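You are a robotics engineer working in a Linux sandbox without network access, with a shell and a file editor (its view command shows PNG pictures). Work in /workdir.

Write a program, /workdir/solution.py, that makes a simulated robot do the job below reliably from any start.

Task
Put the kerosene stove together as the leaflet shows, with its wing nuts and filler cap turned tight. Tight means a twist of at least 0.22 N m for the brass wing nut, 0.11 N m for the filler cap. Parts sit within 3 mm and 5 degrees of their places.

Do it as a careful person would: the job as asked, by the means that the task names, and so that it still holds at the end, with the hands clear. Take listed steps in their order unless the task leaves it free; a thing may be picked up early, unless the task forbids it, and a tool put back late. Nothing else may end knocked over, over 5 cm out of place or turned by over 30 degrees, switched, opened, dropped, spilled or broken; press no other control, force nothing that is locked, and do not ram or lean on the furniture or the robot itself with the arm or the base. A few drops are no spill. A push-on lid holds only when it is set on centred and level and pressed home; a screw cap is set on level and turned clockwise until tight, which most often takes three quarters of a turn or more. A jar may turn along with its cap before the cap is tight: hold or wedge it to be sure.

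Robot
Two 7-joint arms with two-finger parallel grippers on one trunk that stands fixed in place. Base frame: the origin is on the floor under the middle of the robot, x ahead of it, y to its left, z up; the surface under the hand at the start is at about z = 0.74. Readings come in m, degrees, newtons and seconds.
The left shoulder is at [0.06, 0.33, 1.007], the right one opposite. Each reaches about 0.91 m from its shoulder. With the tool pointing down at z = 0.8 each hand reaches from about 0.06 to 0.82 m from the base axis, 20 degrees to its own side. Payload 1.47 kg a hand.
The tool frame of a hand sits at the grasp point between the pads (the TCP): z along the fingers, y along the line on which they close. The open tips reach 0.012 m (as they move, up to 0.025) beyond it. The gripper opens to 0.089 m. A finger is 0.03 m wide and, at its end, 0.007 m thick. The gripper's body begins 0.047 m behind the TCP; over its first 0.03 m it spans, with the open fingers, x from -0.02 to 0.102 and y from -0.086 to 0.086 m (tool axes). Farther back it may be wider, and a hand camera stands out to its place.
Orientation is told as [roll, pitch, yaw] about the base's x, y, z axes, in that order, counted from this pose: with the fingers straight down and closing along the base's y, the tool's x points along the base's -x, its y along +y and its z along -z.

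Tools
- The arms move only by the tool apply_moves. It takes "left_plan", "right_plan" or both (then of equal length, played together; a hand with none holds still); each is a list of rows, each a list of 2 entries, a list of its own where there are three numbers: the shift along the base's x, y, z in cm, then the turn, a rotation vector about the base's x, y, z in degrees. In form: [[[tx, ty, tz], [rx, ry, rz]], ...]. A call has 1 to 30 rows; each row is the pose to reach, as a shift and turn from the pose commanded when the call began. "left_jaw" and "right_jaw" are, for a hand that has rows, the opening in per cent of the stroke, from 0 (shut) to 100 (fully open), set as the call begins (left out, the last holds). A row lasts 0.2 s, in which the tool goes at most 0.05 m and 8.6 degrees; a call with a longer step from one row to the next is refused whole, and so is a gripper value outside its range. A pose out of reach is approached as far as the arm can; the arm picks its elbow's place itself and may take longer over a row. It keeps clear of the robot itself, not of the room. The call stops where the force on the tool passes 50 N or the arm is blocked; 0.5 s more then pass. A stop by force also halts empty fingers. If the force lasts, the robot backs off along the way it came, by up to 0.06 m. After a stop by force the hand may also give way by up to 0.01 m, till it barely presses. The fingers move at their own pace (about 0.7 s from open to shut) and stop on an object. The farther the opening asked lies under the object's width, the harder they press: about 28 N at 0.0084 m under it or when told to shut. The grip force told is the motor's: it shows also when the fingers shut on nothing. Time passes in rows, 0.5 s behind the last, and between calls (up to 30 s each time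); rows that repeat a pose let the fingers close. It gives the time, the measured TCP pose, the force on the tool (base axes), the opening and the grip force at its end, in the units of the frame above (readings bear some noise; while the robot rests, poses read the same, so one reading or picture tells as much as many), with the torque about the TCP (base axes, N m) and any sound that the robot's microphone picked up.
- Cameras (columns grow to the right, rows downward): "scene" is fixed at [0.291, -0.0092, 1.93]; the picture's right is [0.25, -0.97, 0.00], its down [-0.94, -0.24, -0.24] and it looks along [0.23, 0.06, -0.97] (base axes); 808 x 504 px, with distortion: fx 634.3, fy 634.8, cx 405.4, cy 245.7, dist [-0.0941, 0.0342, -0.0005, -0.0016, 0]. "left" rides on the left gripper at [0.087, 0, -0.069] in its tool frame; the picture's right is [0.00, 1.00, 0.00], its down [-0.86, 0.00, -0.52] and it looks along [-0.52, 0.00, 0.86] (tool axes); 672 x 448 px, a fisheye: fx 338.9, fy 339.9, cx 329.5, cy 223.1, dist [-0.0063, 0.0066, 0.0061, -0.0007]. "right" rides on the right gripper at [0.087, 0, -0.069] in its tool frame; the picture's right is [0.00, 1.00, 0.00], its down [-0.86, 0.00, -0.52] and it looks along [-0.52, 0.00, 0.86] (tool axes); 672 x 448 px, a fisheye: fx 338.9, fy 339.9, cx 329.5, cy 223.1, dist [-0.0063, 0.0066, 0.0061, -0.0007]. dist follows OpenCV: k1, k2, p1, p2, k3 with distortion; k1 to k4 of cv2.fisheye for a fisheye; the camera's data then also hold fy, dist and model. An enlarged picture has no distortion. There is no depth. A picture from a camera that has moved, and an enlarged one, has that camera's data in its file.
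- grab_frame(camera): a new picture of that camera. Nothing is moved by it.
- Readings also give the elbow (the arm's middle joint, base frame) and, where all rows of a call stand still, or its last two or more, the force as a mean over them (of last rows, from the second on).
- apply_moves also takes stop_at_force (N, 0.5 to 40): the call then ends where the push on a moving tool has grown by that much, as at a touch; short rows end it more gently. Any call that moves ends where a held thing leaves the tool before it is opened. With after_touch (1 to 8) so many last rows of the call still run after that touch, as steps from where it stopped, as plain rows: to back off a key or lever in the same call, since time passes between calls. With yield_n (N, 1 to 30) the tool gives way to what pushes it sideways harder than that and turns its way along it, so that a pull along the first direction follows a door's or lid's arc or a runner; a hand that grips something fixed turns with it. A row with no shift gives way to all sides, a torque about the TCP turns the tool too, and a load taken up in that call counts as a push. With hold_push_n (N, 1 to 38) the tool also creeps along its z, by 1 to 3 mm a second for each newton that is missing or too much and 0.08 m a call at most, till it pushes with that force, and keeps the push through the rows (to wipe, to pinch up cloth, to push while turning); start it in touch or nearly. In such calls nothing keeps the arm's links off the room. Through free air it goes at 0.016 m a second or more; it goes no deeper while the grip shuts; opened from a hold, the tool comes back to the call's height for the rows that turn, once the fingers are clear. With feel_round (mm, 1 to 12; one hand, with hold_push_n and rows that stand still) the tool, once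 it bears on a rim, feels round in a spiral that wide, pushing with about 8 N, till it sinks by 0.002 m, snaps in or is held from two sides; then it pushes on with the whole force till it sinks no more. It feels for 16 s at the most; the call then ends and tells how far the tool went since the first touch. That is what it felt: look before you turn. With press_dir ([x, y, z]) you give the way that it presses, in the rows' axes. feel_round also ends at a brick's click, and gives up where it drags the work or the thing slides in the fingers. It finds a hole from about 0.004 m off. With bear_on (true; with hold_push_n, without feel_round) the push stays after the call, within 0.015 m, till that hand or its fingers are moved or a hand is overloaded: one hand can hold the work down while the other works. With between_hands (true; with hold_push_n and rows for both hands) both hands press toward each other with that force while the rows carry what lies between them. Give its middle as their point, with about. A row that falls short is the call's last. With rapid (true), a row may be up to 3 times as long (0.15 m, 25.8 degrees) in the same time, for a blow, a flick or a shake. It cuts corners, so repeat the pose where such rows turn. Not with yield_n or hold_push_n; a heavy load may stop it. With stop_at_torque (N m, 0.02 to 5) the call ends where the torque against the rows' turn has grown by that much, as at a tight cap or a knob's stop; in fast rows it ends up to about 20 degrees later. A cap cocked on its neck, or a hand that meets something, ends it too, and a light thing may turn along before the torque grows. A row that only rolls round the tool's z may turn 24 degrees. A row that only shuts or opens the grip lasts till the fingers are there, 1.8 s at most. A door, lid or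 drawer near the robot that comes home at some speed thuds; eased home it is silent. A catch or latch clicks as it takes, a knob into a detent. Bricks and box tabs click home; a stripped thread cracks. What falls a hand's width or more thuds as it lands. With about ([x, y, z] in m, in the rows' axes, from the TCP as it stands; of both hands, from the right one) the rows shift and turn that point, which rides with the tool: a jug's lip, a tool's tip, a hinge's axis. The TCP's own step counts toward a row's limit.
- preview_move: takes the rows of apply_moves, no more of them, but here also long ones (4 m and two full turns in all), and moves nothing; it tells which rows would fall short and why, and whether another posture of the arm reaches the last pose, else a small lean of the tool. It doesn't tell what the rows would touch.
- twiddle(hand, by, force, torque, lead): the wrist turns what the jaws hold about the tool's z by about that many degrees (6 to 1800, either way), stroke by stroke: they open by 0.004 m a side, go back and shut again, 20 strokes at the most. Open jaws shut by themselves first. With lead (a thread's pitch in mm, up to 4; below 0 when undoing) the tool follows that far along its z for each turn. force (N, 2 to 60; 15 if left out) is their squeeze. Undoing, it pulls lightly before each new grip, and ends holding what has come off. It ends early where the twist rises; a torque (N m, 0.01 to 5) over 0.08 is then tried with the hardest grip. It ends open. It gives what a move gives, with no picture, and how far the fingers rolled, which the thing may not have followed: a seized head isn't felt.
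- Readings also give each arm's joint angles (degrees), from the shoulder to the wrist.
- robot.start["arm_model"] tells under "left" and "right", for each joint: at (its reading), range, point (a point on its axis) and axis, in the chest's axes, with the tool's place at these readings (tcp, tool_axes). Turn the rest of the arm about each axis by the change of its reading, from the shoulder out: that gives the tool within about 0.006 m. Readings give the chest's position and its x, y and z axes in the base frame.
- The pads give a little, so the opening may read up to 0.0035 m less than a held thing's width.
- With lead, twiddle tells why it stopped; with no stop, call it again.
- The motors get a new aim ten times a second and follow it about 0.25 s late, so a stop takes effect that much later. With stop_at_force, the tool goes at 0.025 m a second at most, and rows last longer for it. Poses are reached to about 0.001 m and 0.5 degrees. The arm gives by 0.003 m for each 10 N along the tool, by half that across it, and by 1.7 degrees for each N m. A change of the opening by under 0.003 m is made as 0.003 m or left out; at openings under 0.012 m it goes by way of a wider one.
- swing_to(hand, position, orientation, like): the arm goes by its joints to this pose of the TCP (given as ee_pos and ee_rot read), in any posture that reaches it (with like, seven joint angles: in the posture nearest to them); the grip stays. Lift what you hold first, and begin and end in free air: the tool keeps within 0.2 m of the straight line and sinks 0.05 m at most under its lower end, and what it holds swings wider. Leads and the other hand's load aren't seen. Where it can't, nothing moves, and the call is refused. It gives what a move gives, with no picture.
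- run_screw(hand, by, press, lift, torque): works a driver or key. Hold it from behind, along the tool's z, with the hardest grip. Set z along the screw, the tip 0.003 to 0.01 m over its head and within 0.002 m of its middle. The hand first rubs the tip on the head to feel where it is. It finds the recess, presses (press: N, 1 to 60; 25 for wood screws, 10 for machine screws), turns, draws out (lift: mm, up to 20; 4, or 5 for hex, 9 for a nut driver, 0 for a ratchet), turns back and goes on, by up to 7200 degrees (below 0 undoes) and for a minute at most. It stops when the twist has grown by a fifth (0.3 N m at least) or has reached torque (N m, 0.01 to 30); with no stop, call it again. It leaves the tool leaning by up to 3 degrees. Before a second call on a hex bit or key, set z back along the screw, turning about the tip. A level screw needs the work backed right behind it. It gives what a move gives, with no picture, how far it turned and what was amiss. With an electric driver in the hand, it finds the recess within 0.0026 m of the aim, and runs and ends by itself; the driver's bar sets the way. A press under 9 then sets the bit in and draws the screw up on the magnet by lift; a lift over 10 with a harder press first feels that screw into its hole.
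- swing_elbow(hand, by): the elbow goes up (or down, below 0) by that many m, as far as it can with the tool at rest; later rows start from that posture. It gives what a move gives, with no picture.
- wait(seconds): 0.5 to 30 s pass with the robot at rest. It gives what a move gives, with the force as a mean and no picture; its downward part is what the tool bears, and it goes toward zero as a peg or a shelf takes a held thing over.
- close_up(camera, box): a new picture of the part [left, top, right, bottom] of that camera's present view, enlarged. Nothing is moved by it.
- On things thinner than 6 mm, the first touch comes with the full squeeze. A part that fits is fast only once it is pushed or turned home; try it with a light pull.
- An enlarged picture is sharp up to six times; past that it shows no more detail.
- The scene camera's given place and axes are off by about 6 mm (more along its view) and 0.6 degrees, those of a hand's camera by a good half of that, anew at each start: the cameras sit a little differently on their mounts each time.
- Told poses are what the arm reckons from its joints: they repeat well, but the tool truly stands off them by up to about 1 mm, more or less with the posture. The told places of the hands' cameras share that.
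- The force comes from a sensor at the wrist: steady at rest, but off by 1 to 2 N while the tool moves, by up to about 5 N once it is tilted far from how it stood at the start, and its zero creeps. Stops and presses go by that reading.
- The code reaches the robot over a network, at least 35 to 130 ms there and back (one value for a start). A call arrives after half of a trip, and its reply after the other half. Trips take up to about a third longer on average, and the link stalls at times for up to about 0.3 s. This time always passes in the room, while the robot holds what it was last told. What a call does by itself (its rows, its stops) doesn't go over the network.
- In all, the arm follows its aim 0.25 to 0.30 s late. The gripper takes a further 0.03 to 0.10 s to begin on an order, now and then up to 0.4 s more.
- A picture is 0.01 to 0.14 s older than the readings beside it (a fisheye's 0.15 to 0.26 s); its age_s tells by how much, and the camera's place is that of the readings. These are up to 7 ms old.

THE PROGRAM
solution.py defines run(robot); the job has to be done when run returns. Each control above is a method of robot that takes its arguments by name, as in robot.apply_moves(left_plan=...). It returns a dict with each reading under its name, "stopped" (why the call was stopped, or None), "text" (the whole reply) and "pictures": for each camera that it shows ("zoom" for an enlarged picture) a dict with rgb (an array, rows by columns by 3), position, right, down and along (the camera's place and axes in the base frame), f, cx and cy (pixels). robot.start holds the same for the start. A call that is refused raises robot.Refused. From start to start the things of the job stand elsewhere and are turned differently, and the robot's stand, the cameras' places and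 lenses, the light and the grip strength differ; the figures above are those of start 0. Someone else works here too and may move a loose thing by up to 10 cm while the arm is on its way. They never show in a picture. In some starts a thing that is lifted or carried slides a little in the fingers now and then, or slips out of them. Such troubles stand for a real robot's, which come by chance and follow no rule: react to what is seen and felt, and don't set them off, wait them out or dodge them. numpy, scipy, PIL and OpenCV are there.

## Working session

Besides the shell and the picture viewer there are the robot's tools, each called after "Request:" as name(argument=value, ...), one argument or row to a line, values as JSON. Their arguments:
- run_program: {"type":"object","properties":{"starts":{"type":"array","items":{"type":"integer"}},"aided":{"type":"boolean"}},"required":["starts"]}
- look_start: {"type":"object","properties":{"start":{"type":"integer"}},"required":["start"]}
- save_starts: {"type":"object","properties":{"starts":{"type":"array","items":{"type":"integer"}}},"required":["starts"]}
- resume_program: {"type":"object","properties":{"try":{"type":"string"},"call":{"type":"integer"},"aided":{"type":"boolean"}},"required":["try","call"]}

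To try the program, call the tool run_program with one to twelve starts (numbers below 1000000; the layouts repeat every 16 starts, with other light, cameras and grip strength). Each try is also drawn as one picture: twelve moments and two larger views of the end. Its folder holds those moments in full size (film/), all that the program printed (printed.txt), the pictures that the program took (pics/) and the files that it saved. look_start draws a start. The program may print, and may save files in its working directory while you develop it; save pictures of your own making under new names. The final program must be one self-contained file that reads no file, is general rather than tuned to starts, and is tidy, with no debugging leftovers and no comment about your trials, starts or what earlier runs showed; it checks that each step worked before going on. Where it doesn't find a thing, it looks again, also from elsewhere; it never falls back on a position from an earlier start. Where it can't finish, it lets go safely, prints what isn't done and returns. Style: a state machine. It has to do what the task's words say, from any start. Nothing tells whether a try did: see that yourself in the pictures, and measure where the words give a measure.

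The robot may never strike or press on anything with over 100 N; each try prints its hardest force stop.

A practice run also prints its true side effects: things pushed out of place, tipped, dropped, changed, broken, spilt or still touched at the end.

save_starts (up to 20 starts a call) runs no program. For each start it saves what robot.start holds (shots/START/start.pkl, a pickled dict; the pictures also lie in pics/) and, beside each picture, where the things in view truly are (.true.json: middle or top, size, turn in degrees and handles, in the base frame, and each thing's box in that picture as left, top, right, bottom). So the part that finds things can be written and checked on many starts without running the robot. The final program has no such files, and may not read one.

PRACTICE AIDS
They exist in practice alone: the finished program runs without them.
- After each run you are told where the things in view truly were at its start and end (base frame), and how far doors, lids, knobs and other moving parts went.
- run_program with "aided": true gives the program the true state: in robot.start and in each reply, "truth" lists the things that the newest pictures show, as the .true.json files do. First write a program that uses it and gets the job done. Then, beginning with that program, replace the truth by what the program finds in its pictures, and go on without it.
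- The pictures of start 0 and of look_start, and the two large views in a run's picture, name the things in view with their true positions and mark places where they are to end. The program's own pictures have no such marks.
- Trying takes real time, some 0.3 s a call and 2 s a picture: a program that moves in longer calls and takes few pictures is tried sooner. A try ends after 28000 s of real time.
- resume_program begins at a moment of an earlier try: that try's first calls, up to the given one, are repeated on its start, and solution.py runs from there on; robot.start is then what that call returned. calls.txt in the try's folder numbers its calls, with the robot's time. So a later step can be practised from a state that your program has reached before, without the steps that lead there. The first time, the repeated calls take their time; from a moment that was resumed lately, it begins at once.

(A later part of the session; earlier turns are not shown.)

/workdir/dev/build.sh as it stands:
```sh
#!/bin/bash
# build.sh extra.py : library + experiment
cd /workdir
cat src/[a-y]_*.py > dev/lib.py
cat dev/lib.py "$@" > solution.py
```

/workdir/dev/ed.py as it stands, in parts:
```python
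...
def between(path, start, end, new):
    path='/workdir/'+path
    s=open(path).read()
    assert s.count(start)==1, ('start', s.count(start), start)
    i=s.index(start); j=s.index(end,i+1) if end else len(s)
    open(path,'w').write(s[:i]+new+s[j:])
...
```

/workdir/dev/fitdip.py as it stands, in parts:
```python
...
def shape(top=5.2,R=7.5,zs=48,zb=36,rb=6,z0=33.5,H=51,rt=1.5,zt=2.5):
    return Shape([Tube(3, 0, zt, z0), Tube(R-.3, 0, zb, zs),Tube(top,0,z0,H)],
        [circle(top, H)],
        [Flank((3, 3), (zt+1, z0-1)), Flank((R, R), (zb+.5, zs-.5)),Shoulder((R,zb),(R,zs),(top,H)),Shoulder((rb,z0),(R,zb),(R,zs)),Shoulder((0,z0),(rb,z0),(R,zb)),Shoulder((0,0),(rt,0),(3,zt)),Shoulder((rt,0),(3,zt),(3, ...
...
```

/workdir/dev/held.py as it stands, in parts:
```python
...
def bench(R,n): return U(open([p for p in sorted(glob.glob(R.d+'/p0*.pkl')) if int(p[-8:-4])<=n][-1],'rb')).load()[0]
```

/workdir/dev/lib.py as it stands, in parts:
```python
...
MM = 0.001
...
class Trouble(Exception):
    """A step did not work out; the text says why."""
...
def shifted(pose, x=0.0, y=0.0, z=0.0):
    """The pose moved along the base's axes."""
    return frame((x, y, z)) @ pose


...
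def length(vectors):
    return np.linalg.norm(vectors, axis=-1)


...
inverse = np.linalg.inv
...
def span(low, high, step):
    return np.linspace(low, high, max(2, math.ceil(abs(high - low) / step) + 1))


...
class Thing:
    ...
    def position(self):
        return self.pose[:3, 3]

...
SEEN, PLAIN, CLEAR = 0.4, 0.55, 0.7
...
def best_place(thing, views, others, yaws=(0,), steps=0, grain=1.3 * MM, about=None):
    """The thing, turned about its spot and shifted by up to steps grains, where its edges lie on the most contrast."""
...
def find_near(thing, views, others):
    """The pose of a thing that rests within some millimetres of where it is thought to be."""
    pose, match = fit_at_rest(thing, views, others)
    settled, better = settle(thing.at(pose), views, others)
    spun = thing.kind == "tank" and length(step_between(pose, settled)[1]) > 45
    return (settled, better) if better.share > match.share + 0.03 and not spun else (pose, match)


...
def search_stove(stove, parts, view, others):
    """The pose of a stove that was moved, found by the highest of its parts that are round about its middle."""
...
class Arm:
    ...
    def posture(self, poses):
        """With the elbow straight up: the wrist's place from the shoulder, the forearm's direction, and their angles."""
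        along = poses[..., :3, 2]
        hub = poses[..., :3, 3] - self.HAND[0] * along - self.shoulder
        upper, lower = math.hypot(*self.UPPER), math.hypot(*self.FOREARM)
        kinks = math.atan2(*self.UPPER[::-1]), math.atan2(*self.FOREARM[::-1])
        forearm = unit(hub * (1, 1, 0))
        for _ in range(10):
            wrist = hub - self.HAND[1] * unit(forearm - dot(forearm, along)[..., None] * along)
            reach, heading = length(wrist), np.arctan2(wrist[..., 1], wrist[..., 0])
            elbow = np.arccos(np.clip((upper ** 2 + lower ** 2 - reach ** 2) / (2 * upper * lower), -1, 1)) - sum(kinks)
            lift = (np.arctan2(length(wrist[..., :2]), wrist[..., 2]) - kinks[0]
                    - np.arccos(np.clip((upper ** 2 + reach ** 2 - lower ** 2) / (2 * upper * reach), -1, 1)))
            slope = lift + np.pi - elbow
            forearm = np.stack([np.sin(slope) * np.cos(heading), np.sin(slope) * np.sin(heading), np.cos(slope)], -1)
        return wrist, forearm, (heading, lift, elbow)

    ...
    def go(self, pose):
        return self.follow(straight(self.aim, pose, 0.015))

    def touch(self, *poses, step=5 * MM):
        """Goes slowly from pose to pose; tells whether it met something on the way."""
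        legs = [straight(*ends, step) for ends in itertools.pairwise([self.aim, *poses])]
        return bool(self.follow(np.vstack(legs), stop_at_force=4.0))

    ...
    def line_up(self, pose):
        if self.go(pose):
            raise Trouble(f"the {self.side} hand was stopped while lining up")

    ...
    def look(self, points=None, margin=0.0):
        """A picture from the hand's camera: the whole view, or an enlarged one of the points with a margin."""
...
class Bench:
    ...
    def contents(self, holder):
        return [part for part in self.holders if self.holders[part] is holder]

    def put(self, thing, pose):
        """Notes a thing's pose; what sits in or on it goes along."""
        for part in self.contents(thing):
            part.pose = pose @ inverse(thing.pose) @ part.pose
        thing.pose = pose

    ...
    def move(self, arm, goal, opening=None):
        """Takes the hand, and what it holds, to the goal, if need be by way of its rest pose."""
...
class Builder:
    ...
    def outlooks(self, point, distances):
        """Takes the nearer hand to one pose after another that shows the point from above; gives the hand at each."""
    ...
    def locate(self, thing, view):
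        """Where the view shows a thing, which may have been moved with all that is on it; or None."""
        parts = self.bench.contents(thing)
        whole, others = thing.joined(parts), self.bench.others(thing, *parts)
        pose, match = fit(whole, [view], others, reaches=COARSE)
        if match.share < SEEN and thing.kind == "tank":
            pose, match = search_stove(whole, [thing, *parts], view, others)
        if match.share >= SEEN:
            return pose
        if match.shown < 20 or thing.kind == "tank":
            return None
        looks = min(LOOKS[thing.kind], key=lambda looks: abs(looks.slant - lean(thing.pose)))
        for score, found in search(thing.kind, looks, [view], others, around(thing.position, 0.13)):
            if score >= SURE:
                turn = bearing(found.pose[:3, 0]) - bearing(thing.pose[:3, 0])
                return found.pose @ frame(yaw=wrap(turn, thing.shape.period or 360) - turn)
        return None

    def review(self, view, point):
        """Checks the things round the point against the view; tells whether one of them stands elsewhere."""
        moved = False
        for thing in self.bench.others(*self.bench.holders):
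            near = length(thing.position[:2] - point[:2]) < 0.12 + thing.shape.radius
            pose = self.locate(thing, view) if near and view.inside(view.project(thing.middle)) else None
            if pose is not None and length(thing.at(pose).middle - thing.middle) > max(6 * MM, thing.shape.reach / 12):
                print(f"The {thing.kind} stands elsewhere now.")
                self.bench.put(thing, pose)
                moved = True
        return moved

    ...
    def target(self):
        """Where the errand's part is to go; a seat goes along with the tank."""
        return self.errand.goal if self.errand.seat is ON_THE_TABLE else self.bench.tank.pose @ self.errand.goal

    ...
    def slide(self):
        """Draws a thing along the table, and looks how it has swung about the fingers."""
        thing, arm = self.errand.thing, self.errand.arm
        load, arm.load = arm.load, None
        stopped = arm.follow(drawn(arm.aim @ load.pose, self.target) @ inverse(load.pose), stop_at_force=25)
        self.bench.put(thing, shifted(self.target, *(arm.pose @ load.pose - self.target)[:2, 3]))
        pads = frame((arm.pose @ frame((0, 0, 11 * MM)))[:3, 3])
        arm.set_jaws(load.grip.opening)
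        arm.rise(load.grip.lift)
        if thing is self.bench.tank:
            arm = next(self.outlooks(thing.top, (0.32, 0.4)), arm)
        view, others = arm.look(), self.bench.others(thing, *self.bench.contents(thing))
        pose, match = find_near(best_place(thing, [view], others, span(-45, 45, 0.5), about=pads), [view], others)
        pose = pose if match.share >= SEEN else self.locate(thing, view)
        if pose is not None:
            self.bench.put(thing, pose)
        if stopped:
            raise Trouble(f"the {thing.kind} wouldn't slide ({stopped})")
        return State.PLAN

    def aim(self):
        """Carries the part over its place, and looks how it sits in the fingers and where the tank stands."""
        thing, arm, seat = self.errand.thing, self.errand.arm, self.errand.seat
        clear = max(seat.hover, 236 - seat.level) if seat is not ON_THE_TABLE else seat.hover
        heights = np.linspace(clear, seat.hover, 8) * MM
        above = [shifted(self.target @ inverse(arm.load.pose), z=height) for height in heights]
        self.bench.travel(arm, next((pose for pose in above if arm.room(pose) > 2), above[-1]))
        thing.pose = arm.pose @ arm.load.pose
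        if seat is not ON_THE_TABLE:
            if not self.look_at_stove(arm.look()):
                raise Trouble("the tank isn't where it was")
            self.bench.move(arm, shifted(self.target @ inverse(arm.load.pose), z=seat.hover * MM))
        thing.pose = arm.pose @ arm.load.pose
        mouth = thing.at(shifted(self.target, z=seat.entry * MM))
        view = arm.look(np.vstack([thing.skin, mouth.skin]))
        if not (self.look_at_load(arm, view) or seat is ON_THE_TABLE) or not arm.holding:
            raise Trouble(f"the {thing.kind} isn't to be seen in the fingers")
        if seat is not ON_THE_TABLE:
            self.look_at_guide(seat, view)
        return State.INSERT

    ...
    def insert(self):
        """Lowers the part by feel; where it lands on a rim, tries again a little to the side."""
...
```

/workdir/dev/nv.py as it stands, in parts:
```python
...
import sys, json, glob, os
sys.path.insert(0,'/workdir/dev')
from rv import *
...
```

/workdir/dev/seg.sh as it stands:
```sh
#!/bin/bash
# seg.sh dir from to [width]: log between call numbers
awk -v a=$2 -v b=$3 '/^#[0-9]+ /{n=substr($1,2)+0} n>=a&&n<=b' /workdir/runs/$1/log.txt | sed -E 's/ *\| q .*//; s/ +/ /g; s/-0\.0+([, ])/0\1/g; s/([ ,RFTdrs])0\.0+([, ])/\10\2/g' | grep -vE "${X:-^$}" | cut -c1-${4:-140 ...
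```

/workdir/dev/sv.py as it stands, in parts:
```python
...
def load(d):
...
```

View /tmp/m.png

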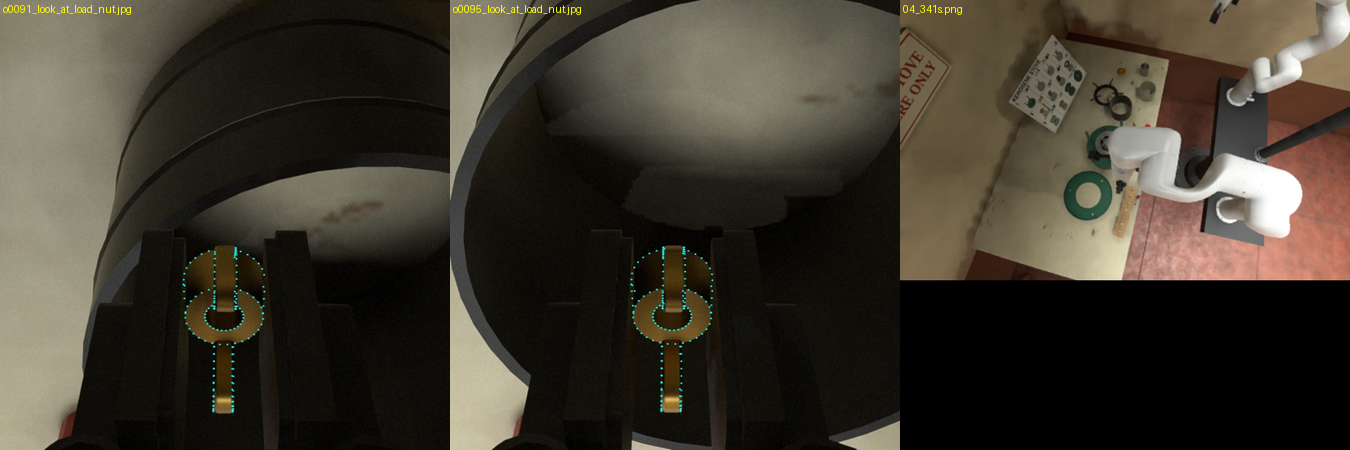

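```bash
cd /workdir && cat > /tmp/e.py <<'EOF'
import sys; sys.path.insert(0,'/workdir/dev'); from ed import *
sub(A,'''"""With the elbow straight up: the wrist's place from the shoulder, the forearm's direction, and their angles."""''','''"""With the elbow up: the wrist's place from the shoulder, the forearm's direction, and the arm's angles."""''')
sub(A,'''        if self.go(pose):
''','''        if self.touch(pose):
''')
sub(T,'''        if match.share < SEEN and thing.kind == "tank":
            pose, match = search_stove(whole, [thing, *parts], view, others)
''','''        if match.share < PLAIN + 0.05 and thing.kind == "tank":
            moved, better = search_stove(whole, [thing, *parts], view, others)
            if better.share > match.share + 0.1:
                pose, match = moved, better
''')
between(T,'''        if thing is self.bench.tank:
            arm = next(self.outlooks''','        if pose is not None:\n            self.bench.put(thing, pose)\n        if stopped','''        if thing is self.bench.tank:
            pose = self.locate(thing, next(self.outlooks(thing.top, (0.32, 0.4)), arm).look())
        else:
            view, others = arm.look(), self.bench.others(thing, *self.bench.contents(thing))
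            pose, match = find_near(best_place(thing, [view], others, span(-45, 45, 0.5), about=pads), [view], others)
            pose = pose if match.share >= SEEN else self.locate(thing, view)
''')
sub(T,'''        moved = False
        for thing in self.bench.others(*self.bench.holders):
            near = length(thing.position[:2] - point[:2]) < 0.12 + thing.shape.radius
''','''        moved = False
        for thing in self.bench.others(*self.bench.holders, *(arm.load.thing for arm in self.arms if arm.load)):
            near = length(thing.position[:2] - point[:2]) < (0.2 if self.setbacks else 0.12) + thing.shape.radius
''')
sub(T,'''            self.bench.move(arm, shifted(self.target @ inverse(arm.load.pose), z=seat.hover * MM))
''','''            self.bench.move(arm, shifted(self.target @ inverse(arm.load.pose), z=seat.hover * MM))
        elif self.review(arm.look(), self.target[:3, 3]):
            self.misses += 1
            raise Trouble(f"things have moved where the {thing.kind} was to be put down")
''')
EOF
python /tmp/e.py && dev/build.sh dev/hooks.py && awk 'length>120' dev/lib.py
X='review (nut|cap|plate|pan|rack|dip|chim|wide|narrow|spre)|^==|^#' dev/seg.sh 054_start147 190 332 110 | grep -E "tank|>>" | grep -v guide | head -50
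```

```text
 find_near slide tank M(0.72,936) d0,0.4,0 r0,0,-0.2 s-0.3
>> Setback: the tank wouldn't slide (it fell short).
 errand tank right RELAY [596.7,148.4,740.0 | -0.2,0,-91.2] 3.8 -0,0,-31 -> -0,0,-31 cpu 1
 fit review tank M(0.63,542) d1.1,1.9,0 r0,0,0.2 s-0.1
 find_near fetch tank M(0.81,699) d1.2,1.7,0 r0,0,0.2 s-0.2
 find_near slide tank M(0.72,918) d-2.3,-0.6,0 r0,0,1.0 s-0.2
 fit look_at_stove tank M(0.88,1043) d0.6,1.3,0 r0,0,-0.2 s-0.2
>> Done: wick.
 fit look_at_stove tank M(0.77,969) d0.2,1.3,0 r0,0,-0.1 s0.1
>> Done: wick.
 fit look_at_stove tank M(0.73,858) d-1.0,-0.8,0 r0,0,-0.3 s0.0
>> Done: wick.
 fit look_at_stove tank M(0.77,988) d-0.1,0,0 r0,0,0 s-0.1
>> Done: wick.
 fit look_at_stove tank M(0.80,977) d0.4,0.7,0 r0,0,0.1 s-0.1
>> Done: wick.
 fit review tank M(0.69,46) d-1.6,-0.6,0 r0,0,0.9 s0.0
 fit look_at_stove tank M(0.82,1023) d-1.2,-0.4,0 r0,0,-0.1 s-0.0
>> Done: wick.
 fit review tank M(0.57,195) d6.2,15.5,0 r0,0,-2.1 s-0.0
>> The tank stands elsewhere now.
 fit review tank M(0.48,164) d3.3,8.2,0 r0,0.0,0.1 s0.0
 fit look_at_stove tank M(0.30,372) d-1.1,-1.2,0 r0,0.0,-0.3 s0.3
 search_stove look_at_stove tank M(0.81,862) d-6.3,-14.0,0.1 r0,-0.2,2.1 s-0.0
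>> Setback: the tank isn't where it was.
 fit look_at_stove tank M(0.80,995) d-0.5,0,0 r0,0.0,0.1 s-0.0
```

```bash
cd /workdir; X='^==|^#' ; export X; dev/seg.sh 054_start137 683 692 150 | grep -E "nut|>>"; echo; dev/seg.sh 054_start137 726 730 150 | grep -E "nut|>>"; echo; dev/seg.sh 054_start145 364 369 150 | grep -E "wide|>>"; echo; dev/seg.sh 054_start148 555 559 150 | grep -E "nut|>>"; unset X; dev/seg.sh 054_start147 194 197 120 | grep "^#"
```

```text
 errand nut right RELAY [384.7,20.6,744.4 | 20.0,0,1.3] 13.5 -0,45,-89 -> 0,-29,-89 cpu 1
 fit review nut M(0.00,0) d0,0.0,0 r0,0.0,0 s0.0
 search review nut 0 [(0.5, '[402.9,70.4,740.0 | 0,0,-52.8]')]
>> The nut stands elsewhere now.
 errand nut left seat 1.4 0,-10,127 -> -0,-10,60 cpu 1
 fit review nut M(0.39,72) d0.7,-0.2,0 r0,0,-0.7 s-0.2
 search review nut 0 [(0.53, '[406.6,71.9,740.0 | 0,0,20.3]')]
 find_near fetch nut M(0.31,46) d2.7,0.4,0 r0,0,79.9 s0.0
>> Setback: the nut isn't where it was.

 errand nut right RELAY [384.3,20.2,744.4 | 20.0,0,-0.2] 13.0 0,45,-90 -> 0,-29,-90 cpu 1
 fit review nut M(0.00,0) d0,0.0,0 r0,0.0,0 s0.0
 search review nut 0 []
 find_near fetch nut M(0.00,0) d0,0.0,0 r0,0.0,0 s0.0
>> Setback: the nut isn't where it was.

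 errand wide sleeve right RELAY [429.3,-395.7,750.0 | 0,10.0,-60.0] 9.6 0,-40,-150 -> -0,40,120 cpu 0
 fit review wide sleeve M(0.12,27) d2.8,-1.2,0 r0,0,2.3 s-0.0
 search review wide sleeve 90 []
 find_near fetch wide sleeve M(0.08,17) d1.4,-0.1,0 r0,0.0,-0.2 s-0.1
>> Setback: the wide sleeve isn't where it was.

 fit review nut M(0.12,20) d3.2,-0.3,0 r0,0,-12.4 s0.0
 search review nut 0 []
 find_near fetch nut M(0.00,0) d0,0.0,0 r0,0.0,0 s0.0
>> Setback: the nut isn't where it was.
#194 t490 r1 jaw=46.1 P510.8,148.6,832.5 R0.3,15.4,-151.5 F0.4,0.1,0.4 T-0.02,0.09,0 w40.7/0
#195 t492 r8 P502.8,152.8,962.9 R-0.2,14.6,-151.2 F0.2,0.3,0.2 T-0.06,0.06,-0.01 w40.5/0
#196 t497 r23 P347.1,-446.6,1160.3 R0,0.1,157.9 F0.5,0.1,0.4 T-0.01,0.06,-0.01 w40.5/0
#197 t499 lswing_to P370.2,330.2,1160.1 R0,-0.2,180.0 F0.1,-0.1,-0.1 T0.01,0.03,0 w88.9/0
```

```bash
cd /workdir; ls; wc src/*; grep -n "def " src/g_task.py
```

```text
bak
dev
log.txt
pics
runs
shots
solution.py
src
start0
v
   341   1684  13544 src/a_geometry.py
   328   2234  15438 src/b_parts.py
   500   3491  26716 src/c_vision.py
   242   1433  12527 src/d_arm.py
   167    925   8005 src/e_bench.py
   330   2145  19159 src/f_planner.py
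   613   3389  30788 src/g_task.py
  2521  15301 126177 total
35:    def __init__(self, robot):
50:    def run(self):
64:    def survey(self):
82:    def scan(self):
96:    def calibrate(self, arm, views):
123:    def missing(self, kind):
126:    def discover(self, views, window):
134:    def candidates(self, kind, views, window):
139:        def best(*places):
150:    def confirm(self, thing):
159:    def take_stock(self, rack):
170:    def seek(self):
190:    def forget_the_absent(self, views):
197:    def look_round(self, point, distances=(0.32, 0.4), points=None, count=3):
201:    def outlooks(self, point, distances):
218:    def locate(self, thing, view):
238:    def review(self, view, point):
250:    def lose(self, thing):
258:    def plan(self):
276:    def target(self):
280:    def fetch(self):
294:    def pick(self):
320:    def slide(self):
341:    def aim(self):
365:    def look_at_load(self, arm, view):
374:    def look_at_stove(self, view):
385:    def look_at_guide(self, seat, view):
392:    def insert(self):
407:    def lower(arm, home, seat):
413:        def height():
426:    def release(self):
438:    def check(self):
457:    def looks_seated(self, arm):
469:    def tick_off(self):
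475:    def tighten(self):
481:        def tool(yaw, rise=0.0):
484:        def first_yaw():
524:    def look_at_screw(self, arm, thing, seat):
536:    def screw_in(arm, start, limit, free, zero, torque):
562:    def recover(self):
586:    def finish(self):
598:    def take_aside(self, arm):
604:    def let_go(arm):
612:def run(robot):
```

```bash
cd /workdir; cat src/e_bench.py
```

```text
# ------------------------------------------------------------------------------------ the table and paths

ROOMY = 0.03
HEADROOM = TABLE + 0.265


def hull(points):
    return cv2.convexHull(points[:, :2].astype(np.float32))[:, 0]


def footprint(*things):
    return hull(np.vstack([thing.skin for thing in things]))


def outside(outline, point):
    """How far the point lies outside the outline; inside it is below zero."""
    return -cv2.pointPolygonTest(outline, (float(point[0]), float(point[1])), True)


def gap(one, other):
    return min(outside(outline, point) for outline, points in ((one, other), (other, one)) for point in points)


class Bench:
    """What stands where, and the ways round it.

    The parts' common outline lies on the table, and neither the leaflet nor a wall stands within it.
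    """

    def __init__(self, arms):
        self.arms = arms
        self.things = []
        self.holders = {}
        self.stake_out(np.float32([(0.1, -0.3), (0.7, -0.3), (0.7, 0.4), (0.1, 0.4)]))

    def stake_out(self, outline):
        """Notes the outline, and how far back and to the sides the hands may go."""
        xs, ys = np.linspace(outline, np.roll(outline, 1, 0), 30).reshape(-1, 2).T
        self.outline, self.across = outline, span(ys.min(), ys.max(), 0.02)
        self.back = np.where(np.abs(ys - self.across[:, None]) < 0.15, xs, 0).max(1) + 0.09
        self.sides = min(ys.min() - 0.22, -0.6), max(ys.max() + 0.22, 0.6)

    def all(self, kind):
        return [thing for thing in self.things if thing.kind == kind]

    @property
    def tank(self):
        return self.all("tank")[0]

    def others(self, *left_out):
        return [thing for thing in self.things if thing not in left_out]

    def contents(self, holder):
        return [part for part in self.holders if self.holders[part] is holder]

    def put(self, thing, pose):
        """Notes a thing's pose; what sits in or on it goes along."""
        for part in self.contents(thing):
            part.pose = pose @ inverse(thing.pose) @ part.pose
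        thing.pose = pose

    def loose(self, kind):
        return [thing for thing in self.all(kind) if self.holders.get(thing) is not self.tank]

    def forget(self, thing):
        for part in (*self.contents(thing), thing):
            self.things.remove(part)
            self.holders.pop(part, None)

    def clearance(self, arm, poses, opening, obstacles, load=None):
        """How near forearm, hand and load come to anything at each pose; only the fingertips may near the table."""
        skin = hand_shape(opening).skin
        body = np.flatnonzero(skin[:, 2] < -0.015)
        if load:
            shape = load.thing.shape
            skin = np.vstack([skin, carry(load.pose, shape.skin[::max(1, len(shape.skin) // 600)])])
        points = carry(poses, skin)
        x, y, z = np.moveaxis(points, -1, 0).copy()
        nearest = np.maximum(np.interp(y, self.across, self.back) - x, z - HEADROOM).clip(max=ROOMY)
        nearest = np.minimum(nearest, np.minimum(y - self.sides[0], self.sides[1] - y)) - (z < TABLE - 2 * MM)
        for thing in obstacles:
            low, high = thing.extent(ROOMY)
            near = (z < high[2]) & (y > low[1]) & (y < high[1]) & (x > low[0]) & (x < high[0])
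            if near.any():
                nearest[near] = np.minimum(nearest[near], thing.distance(points[near], ROOMY))
        nearest[:, body] -= 2.5 * MM * (nearest[:, body] < ROOMY)
        nearest[:, body] = np.minimum(nearest[:, body], z[:, body] - TABLE - 8 * MM)
        balls = arm.forearm(poses)
        gaps = [thing.distance(balls, ARM_RADIUS + ROOMY) - ARM_RADIUS
                for thing in obstacles if thing.extent(ARM_RADIUS + ROOMY)[1][2] > balls[..., 2].min()]
        return np.hstack([nearest, *gaps]).min(-1)

    def obstacles(self, arm):
        return self.others(arm.load and arm.load.thing) + [other.hand() for other in self.arms if other is not arm]

    def route(self, arm, ends, opening, obstacles, load):
        """The rows of a way from one end to the other, up, across and down, or None if none is free."""
        clearance = functools.partial(self.clearance, arm, opening=opening, obstacles=obstacles, load=load)
        slack, tightest = clearance(ends), min(0, arm.room(ends).min() - 1)

        def ways():
            low, high = np.sort(ends[:, 2, 3])
            if length(ends[1, :2, 3] - ends[0, :2, 3]) < 0.05:
                yield ends
            for height, room in itertools.product([*np.arange(high, 1.24, 0.035), *span(high, low, 0.05)[1:]], (2, 15)):
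                climbs = [[arm.within_reach(shifted(end, z=share * max(0, height - end[2, 3])), share * room)
                           for share in (0.25, 0.5, 0.75, 1)] for end in ends]
                across = arm.swept(np.array([climb[-1] for climb in climbs]), 0.15, 40)[:-1]
                yield np.array([ends[0], *climbs[0], *(arm.within_reach(pose, room) for pose in across),
                                *climbs[1][::-1], ends[1]])

        for way in ways():
            poses = arm.swept(way, 0.015, 6)
            allowed = [room + 0.2 * (length(shifts[:, :2]) + 2 * MM * length(turns))
                       for room, (shifts, turns) in zip(slack, (step_between(poses, end) for end in ends))]
            needed = np.minimum(np.min(allowed, 0), ROOMY) - 3 * MM
            if arm.room(poses).min() >= tightest and all(
                    (clearance(poses[part::4]) >= needed[part::4]).all() for part in range(min(4, len(poses)))):
                pace = load.grip.pace if load else 1
                return arm.swept(way, 0.04 * pace, 8 * pace)
        return None

    def move(self, arm, goal, opening=None):
        """Takes the hand, and what it holds, to the goal, if need be by way of its rest pose."""
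        widest, obstacles = max(arm.opening, opening or 0), self.obstacles(arm)
        for stops in ([arm.aim, goal], [arm.aim, arm.rest_pose, goal]):
            legs = [self.route(arm, np.array(ends), widest, obstacles, arm.load) for ends in itertools.pairwise(stops)]
            if all(leg is not None for leg in legs):
                stopped = arm.follow(np.vstack([*legs, goal[None]]), opening)
                if stopped:
                    raise Trouble(f"the {arm.side} hand was stopped on its way ({stopped})")
                return
        raise NoWay(f"the {arm.side} hand has no free way")

    def park(self, arm):
        if not arm.is_at(arm.rest_pose):
            self.move(arm, arm.rest_pose)

    def travel(self, arm, goal, opening=None):
        """Moves one hand, with the other one out of the way.

        Rows may twist the shoulder where the upper arm passes upright, so from rest it leans over by a swing.
        """
        for other in self.arms:
            if other is not arm:
                self.park(other)
        if not arm.reaches_as_it_is(shifted(goal, z=0.1)) if arm.load else arm.twisted or arm.is_at(arm.rest_pose):
            self.park(arm)
            forward = arm.joints(goal)[0][1] > 0
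            if arm.twisted or not forward:
                arm.swing(arm.round_shoulder(0, 0.31, REST_HEIGHT))
            if forward:
                arm.swing(arm.round_shoulder(0, 0.53, REST_HEIGHT))
        self.move(arm, goal, opening)

    def viewpoints(self, arm, point, distances):
        """Free poses from which the hand's camera faces the point, with the camera's lean from upright for each."""
        grid = np.array(list(itertools.product(range(0, 360, 20), (-15, 0, 15, 30, 45), (-25, 0, 25), distances)))
        poses = tool_pose((0, 0, 0), grid[:, 2], grid[:, 1], grid[:, 0])
        cameras = poses @ CAMERA
        poses[:, :3, 3] = point - grid[:, 3:] * cameras[:, :3, 2] - cameras[:, :3, 3]
        poses = poses[(arm.room(poses) > 8) & (poses[:, 2, 3] > TABLE + 0.14)]
        if len(poses):
            poses = poses[self.clearance(arm, poses, arm.opening, self.obstacles(arm)) >= ROOMY]
        return poses, tilt(poses @ CAMERA)
```

```bash
cd /workdir; sed -n 1,330p src/g_task.py
```

```text
# ----------------------------------------------------------------------------------------------- the job

WORKSPACE = ((0.16, -0.62), (0.92, 0.74))
STATIONS = (((20, 0.42, 20), (15, 0.62, 35), (-25, 0.62, 35), (-45, 0.44, 20), (-10, 0.40, 15)),
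            ((24, 0.35, 5), (15, 0.53, 25), (-5, 0.68, 30), (-42, 0.62, 25), (-30, 0.34, 5)))
PARTS = {"tank": 1, "plate": 1, "pan ring": 1, "chimney": 1, "wide sleeve": 1, "narrow sleeve": 1, "spreader": 1,
         "rack": 1, "cap": 1, "dipstick": 1, "nut": 3, "wick": 6}
PECKS = [(0, 0)] + [polar(radius * MM, heading + side) for radius, headings in
                    ((1.7, (0, 60, 120)), (3, (30, 150, 90)), (4.5, (0,))) for heading in headings for side in (0, 180)]
PATIENCE = 8


class State(Enum):
    SURVEY = "survey"
    SEEK = "seek"
    PLAN = "plan"
    FETCH = "fetch"
    PICK = "pick"
    SLIDE = "slide"
    AIM = "aim"
    INSERT = "insert"
    RELEASE = "release"
    CHECK = "check"
    TIGHTEN = "tighten"
    RECOVER = "recover"
    FINISH = "finish"
    END = "end"


class Builder:
    """The state machine. Each state is a method that gives the next state or raises Trouble."""

    def __init__(self, robot):
        self.link = Link(robot)
        self.arms = [Arm(self.link, side) for side in ("left", "right")]
        self.bench = Bench(self.arms)
        self.planner = Planner(self.bench)
        self.seats = list(LEAFLET)
        self.surveyed = False
        self.placed = None
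        self.errand = None
        self.lost = None
        self.scans = 0
        self.setbacks = 0
        self.rounds = 0
        self.misses = 0

    def run(self):
        state = State.SURVEY
        while state is not State.END:
            try:
                state = getattr(self, state.value)()
            except Trouble as trouble:
                print(f"Setback: {trouble}.")
                self.setbacks += 1
                if state in (State.FETCH, State.PICK, State.AIM, State.INSERT):
                    self.planner.failures.append(self.errand)
                state = State.RECOVER if self.setbacks < PATIENCE + 3 else State.FINISH

    # Looking

    def survey(self):
        """Looks over the table with both hands, sets their cameras right on the tank and finds the parts."""
        for arm in self.arms[::-1]:
            arm.rise(max(0.0, 1.12 - arm.aim[2, 3]))
        for arm in sorted(self.arms, key=lambda arm: -arm.outward * arm.aim[1, 3]):
            arm.swing(arm.rest_pose)
        views = self.scan()
        found = search("tank", *LOOKS["tank"], sum(views.values(), []), [], WORKSPACE)
        if not found:
            raise Trouble("the tank isn't to be seen")
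        self.bench.things = [found[0][1]]
        for arm in self.arms[::-1]:
            self.calibrate(arm, views[arm])
        self.discover(sum(views.values(), []), WORKSPACE)
        self.bench.stake_out(footprint(*self.bench.things))
        self.surveyed = True
        return State.SEEK

    def scan(self):
        """Each hand's views of the whole table, from other places than the time before."""
        views, stations = {arm: [] for arm in self.arms}, STATIONS[self.scans % len(STATIONS)]
        self.scans += 1
        for arm in self.arms:
            for heading, radius, pitch in stations:
                self.bench.travel(arm, arm.round_shoulder(heading, radius, 1.10, pitch), STROKE)
                views[arm].append(arm.look())
            if arm.white is None:
                arm.white = table_colour(views[arm])
            for view in views[arm]:
                view.white = arm.white
        return views

    def calibrate(self, arm, views):
        """Finds how the hand's camera sits on its mount from views of the tank from several sides.

        From afar the tank looks much the same after a sixth of a turn; these near views tell which way round it is.
        """
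        tank = self.bench.tank
        poses, leans = self.bench.viewpoints(arm, tank.middle, np.array([0.26, 0.32]) + 0.03 * (self.setbacks % 2))
        poses = poses[(leans < 52) & (poses[:, 2, 3] > HEADROOM)]
        close = []
        if len(poses):
            turns = Rotation.from_matrix(poses[:, :3, :3])
            spins = arm.joints(poses)[0][:, 6]
            chosen = [int(np.argmin(spins))]
            for _ in range(3):
                chosen.append(int(np.argmax(np.min([(turns * turns[index].inv()).magnitude() for index in chosen], 0))))
            for index in sorted(set(chosen), key=lambda index: spins[index]):
                self.bench.travel(arm, poses[index])
                close.append(arm.look(tank.edges))
        close += clearest(views, tank.middle + (0, 0, 0.01), [])
        fits = [fit_mount(tank.at(tank.pose @ frame(yaw=yaw)), close, arm.mount) for yaw in range(0, 360, 60)]
        pose, mount, match = max(fits, key=lambda fitted: fitted[2].share)
        if match.share < max(SEEN, CLEAR - 0.05 - 0.1 * self.setbacks):
            raise Trouble(f"the {arm.side} camera doesn't show the tank clearly")
        tank.pose, arm.mount = pose, mount
        for view in views:
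            view.pose = view.told @ mount

    def missing(self, kind):
        return PARTS[kind] - len(self.bench.all(kind))

    def discover(self, views, window):
        """Adds the missing parts that the views show within the window; in doubt a close look decides."""
        for kind in filter(self.missing, PARTS):
            for score, thing in self.candidates(kind, views, window):
                astray = outside(self.bench.outline, thing.position) > (0.15 if self.surveyed else 0.3)
                if self.missing(kind) and not astray and (score >= SURE and not self.surveyed or self.confirm(thing)):
                    self.bench.things.append(thing)

    def candidates(self, kind, views, window):
        """What may be missing parts of a kind, each with its score.

        At first the wicks are in the rack. Once the work is under way, a part may have fallen over, or on to another.
        """
        def best(*places):
            found = [entry for area, ledge in places for looks in LOOKS[kind][:None if self.surveyed else 1]
                     for entry in search(kind, looks, views, self.bench.things, area, self.missing(kind), ledge)]
            return sorted(found, key=lambda entry: -entry[0])[:self.missing(kind) + 3]

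        if self.surveyed or kind != "wick":
            yield from best((window, None))
        if self.surveyed and self.missing(kind) and SHAPES[kind].reach < 0.05:
            yield from best(*((around(other.position, other.shape.radius), other.position[2] + LEDGES[other.kind] * MM)
                              for other in self.bench.things if other.kind in LEDGES and other.standing))

    def confirm(self, thing):
        """Whether close looks show the thing about where it seems to be; notes how it lies there."""
        views = self.look_round(thing.middle, (0.2, 0.26, 0.34), thing.skin, 2)
        thing.pose = find_lie(thing, views, self.bench.things)[0]
        matches = [fit_at_rest(thing, [view], self.bench.things)[1] for view in views]
        poorest = min((match.share for match in matches if match.shown >= 15), default=0)
        enough = any(match.count > 0.3 * len(view.visible_edges(thing, [])) for match, view in zip(matches, views))
        return poorest >= PLAIN and enough and not overlaps(thing, self.bench.things)

    def take_stock(self, rack):
        """Looks at the rack from near by, and notes the wicks in it."""
        for wick in self.bench.contents(rack):
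            self.bench.forget(wick)
        views = self.look_round(rack.position, points=np.vstack([rack.edges, rack.edges + (0, 0, 0.04)]))
        rack.pose = find_near(rack, views, self.bench.others(rack))[0]
        for wick in wicks_in(rack, views, self.bench.things)[:self.missing("wick")]:
            self.bench.things.append(wick)
            self.bench.holders[wick] = rack
        self.discover(views, around(rack.position, 0.17))

    def seek(self):
        """Looks for missing parts: in the rack, round the place where one was lost, then over the whole table."""
        lost = self.lost
        for arm in self.outlooks(lost.top, (0.32, 0.4)) if lost is self.bench.tank else []:
            self.look_at_stove(arm.look())
        for rack in self.bench.all("rack") if self.missing("wick") else []:
            self.take_stock(rack)
        if lost and self.missing(lost.kind):
            place = lost.spot[:3, 3]
            self.discover(self.look_round(place), around(place, 0.2))
            if self.missing(lost.kind) and self.confirm(lost):
                self.bench.things.append(lost)
        if any(map(self.missing, PARTS)):
            views, outline = sum(self.scan().values(), []), self.bench.outline
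            self.forget_the_absent(views)
            self.discover(views, (outline.min(0) - 0.15, outline.max(0) + 0.15))
        if lost and not self.missing(lost.kind):
            self.lost = None
        return State.PLAN

    def forget_the_absent(self, views):
        for thing in self.bench.others(self.bench.tank, *self.bench.holders):
            others = self.bench.others(thing, *self.bench.contents(thing))
            match = fit_at_rest(thing, clearest(views, thing.top, others), others)[1]
            if match.share < SEEN / 2 and match.shown >= 20:
                self.bench.forget(thing)

    def look_round(self, point, distances=(0.32, 0.4), points=None, count=3):
        """Views of a place from different sides, enlarged to the points if any are given."""
        return [arm.look(points, 0.015) for arm in itertools.islice(self.outlooks(point, distances), count)]

    def outlooks(self, point, distances):
        """Takes the nearer hand to one pose after another that shows the point from above; gives the hand at each."""
        arm = min(self.arms, key=lambda arm: length(arm.shoulder - point))
        poses, leans = self.bench.viewpoints(arm, point, distances)
        blockers = [thing for thing in self.bench.things if thing.distance(point[None])[0] > MM]
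        leans = leans + 30 * hidden(point, (poses @ CAMERA)[:, :3, 3], blockers)
        poses = poses[leans < max(35, leans.min(initial=90) + 10)]
        eyes, chosen = (poses @ CAMERA)[:, :3, 3], []
        for _ in range(min(4, len(poses))):
            apart = np.min([length(eyes - eyes[index]) for index in chosen] or [-length(eyes - point)], 0)
            chosen.append(int(np.argmax(apart)))
            try:
                self.bench.travel(arm, poses[chosen[-1]], STROKE)
            except NoWay:
                continue
            yield arm

    def locate(self, thing, view):
        """Where the view shows a thing, which may have been moved with all that is on it; or None."""
        parts = self.bench.contents(thing)
        whole, others = thing.joined(parts), self.bench.others(thing, *parts)
        pose, match = fit(whole, [view], others, reaches=COARSE)
        if match.share < PLAIN + 0.05 and thing.kind == "tank":
            moved, better = search_stove(whole, [thing, *parts], view, others)
            if better.share > match.share + 0.1:
                pose, match = moved, better
        if match.share >= SEEN:
            return pose
        if match.shown < 20 or thing.kind == "tank":
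            return None
        looks = min(LOOKS[thing.kind], key=lambda looks: abs(looks.slant - lean(thing.pose)))
        for score, found in search(thing.kind, looks, [view], others, around(thing.position, 0.13)):
            if score >= SURE:
                turn = bearing(found.pose[:3, 0]) - bearing(thing.pose[:3, 0])
                return found.pose @ frame(yaw=wrap(turn, thing.shape.period or 360) - turn)
        return None

    def review(self, view, point):
        """Checks the things round the point against the view; tells whether one of them stands elsewhere."""
        moved = False
        for thing in self.bench.others(*self.bench.holders, *(arm.load.thing for arm in self.arms if arm.load)):
            near = length(thing.position[:2] - point[:2]) < (0.2 if self.setbacks else 0.12) + thing.shape.radius
            pose = self.locate(thing, view) if near and view.inside(view.project(thing.middle)) else None
            if pose is not None and length(thing.at(pose).middle - thing.middle) > max(6 * MM, thing.shape.reach / 12):
                print(f"The {thing.kind} stands elsewhere now.")
                self.bench.put(thing, pose)
                moved = True
        return moved

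    def lose(self, thing):
        """Notes that a thing has to be looked for; the tank is kept in mind for all that sits on it."""
        self.lost = thing
        if thing is not self.bench.tank:
            self.bench.forget(thing)

    # Moving parts

    def plan(self):
        self.rounds += 1
        if not self.seats or self.setbacks >= PATIENCE or self.rounds > 5 * PATIENCE:
            return State.FINISH
        if not self.placed and not self.bench.loose(self.seats[0].kind):
            print(f"Looking again for the {self.seats[0].kind}.")
            self.setbacks += 1
            return State.SEEK
        first = self.planner.fetch_tank_near()
        if self.placed and not first:
            return State.TIGHTEN
        self.errand = first or self.planner.next_errand(self.seats[0])
        if self.errand.seat is not ON_THE_TABLE:
            self.errand.goal = inverse(self.bench.tank.pose) @ self.errand.goal
        self.misses = 0
        return State.FETCH

    @property
    def target(self):
        """Where the errand's part is to go; a seat goes along with the tank."""
        return self.errand.goal if self.errand.seat is ON_THE_TABLE else self.bench.tank.pose @ self.errand.goal

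    def fetch(self):
        """Takes the hand over the part and looks where it really is."""
        thing, arm, grip = self.errand.thing, self.errand.arm, self.errand.grip
        self.bench.travel(arm, shifted(thing.pose @ grip.pose, z=grip.lift), grip.opening)
        if self.review(arm.look(), thing.position):
            return State.PLAN
        pose, match = find_near(thing, [arm.look(thing.skin)], self.bench.others(thing))
        if match.share < SEEN:
            self.lose(thing)
            raise Trouble(f"the {thing.kind} isn't where it was")
        shift, turn = step_between(thing.pose, pose)
        self.bench.put(thing, pose)
        return State.PICK if length(shift) < 6 * MM and length(turn) < 12 else State.PLAN

    def pick(self):
        thing, arm, grip = self.errand.thing, self.errand.arm, self.errand.grip
        goal = thing.pose @ grip.pose
        before = goal @ frame((0, 0, -grip.thrust))
        arm.line_up(shifted(before, z=grip.lift))
        arm.touch(before, shifted(goal, z=-grip.sink))
        if arm.aim[2, 3] > goal[2, 3] + 2.5 * MM:
            self.planner.blocked[arm].append(goal)
            raise Trouble(f"the hand met something on its way down to the {thing.kind}")
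        arm.set_jaws(0)
        if abs(arm.opening - grip.width) > min(LOOSE, grip.tolerance * (1 + self.setbacks)):
            raise Trouble(f"the fingers didn't close on the {thing.kind} as they should")
        held = inverse(arm.pose) @ thing.pose
        held[1, 3] = inverse(grip.pose)[1, 3]
        arm.load = Load(thing, held, grip, held)
        if grip.draws:
            return State.SLIDE
        stopped = arm.follow([shifted(arm.aim, z=grip.lift * share) for share in (0.05, 0.15, 0.3, 0.5, 0.75, 1, 1)])
        if not arm.holding:
            arm.load = None
            self.lose(thing)
        if stopped or not arm.load:
            raise Trouble(f"the {thing.kind} didn't come up with the hand")
        self.bench.holders.pop(thing, None)
        return State.AIM

    def slide(self):
        """Draws a thing along the table, and looks how it has swung about the fingers."""
        thing, arm = self.errand.thing, self.errand.arm
        load, arm.load = arm.load, None
        stopped = arm.follow(drawn(arm.aim @ load.pose, self.target) @ inverse(load.pose), stop_at_force=25)
        self.bench.put(thing, shifted(self.target, *(arm.pose @ load.pose - self.target)[:2, 3]))
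        pads = frame((arm.pose @ frame((0, 0, 11 * MM)))[:3, 3])
        arm.set_jaws(load.grip.opening)
        arm.rise(load.grip.lift)
        if thing is self.bench.tank:
            pose = self.locate(thing, next(self.outlooks(thing.top, (0.32, 0.4)), arm).look())
```

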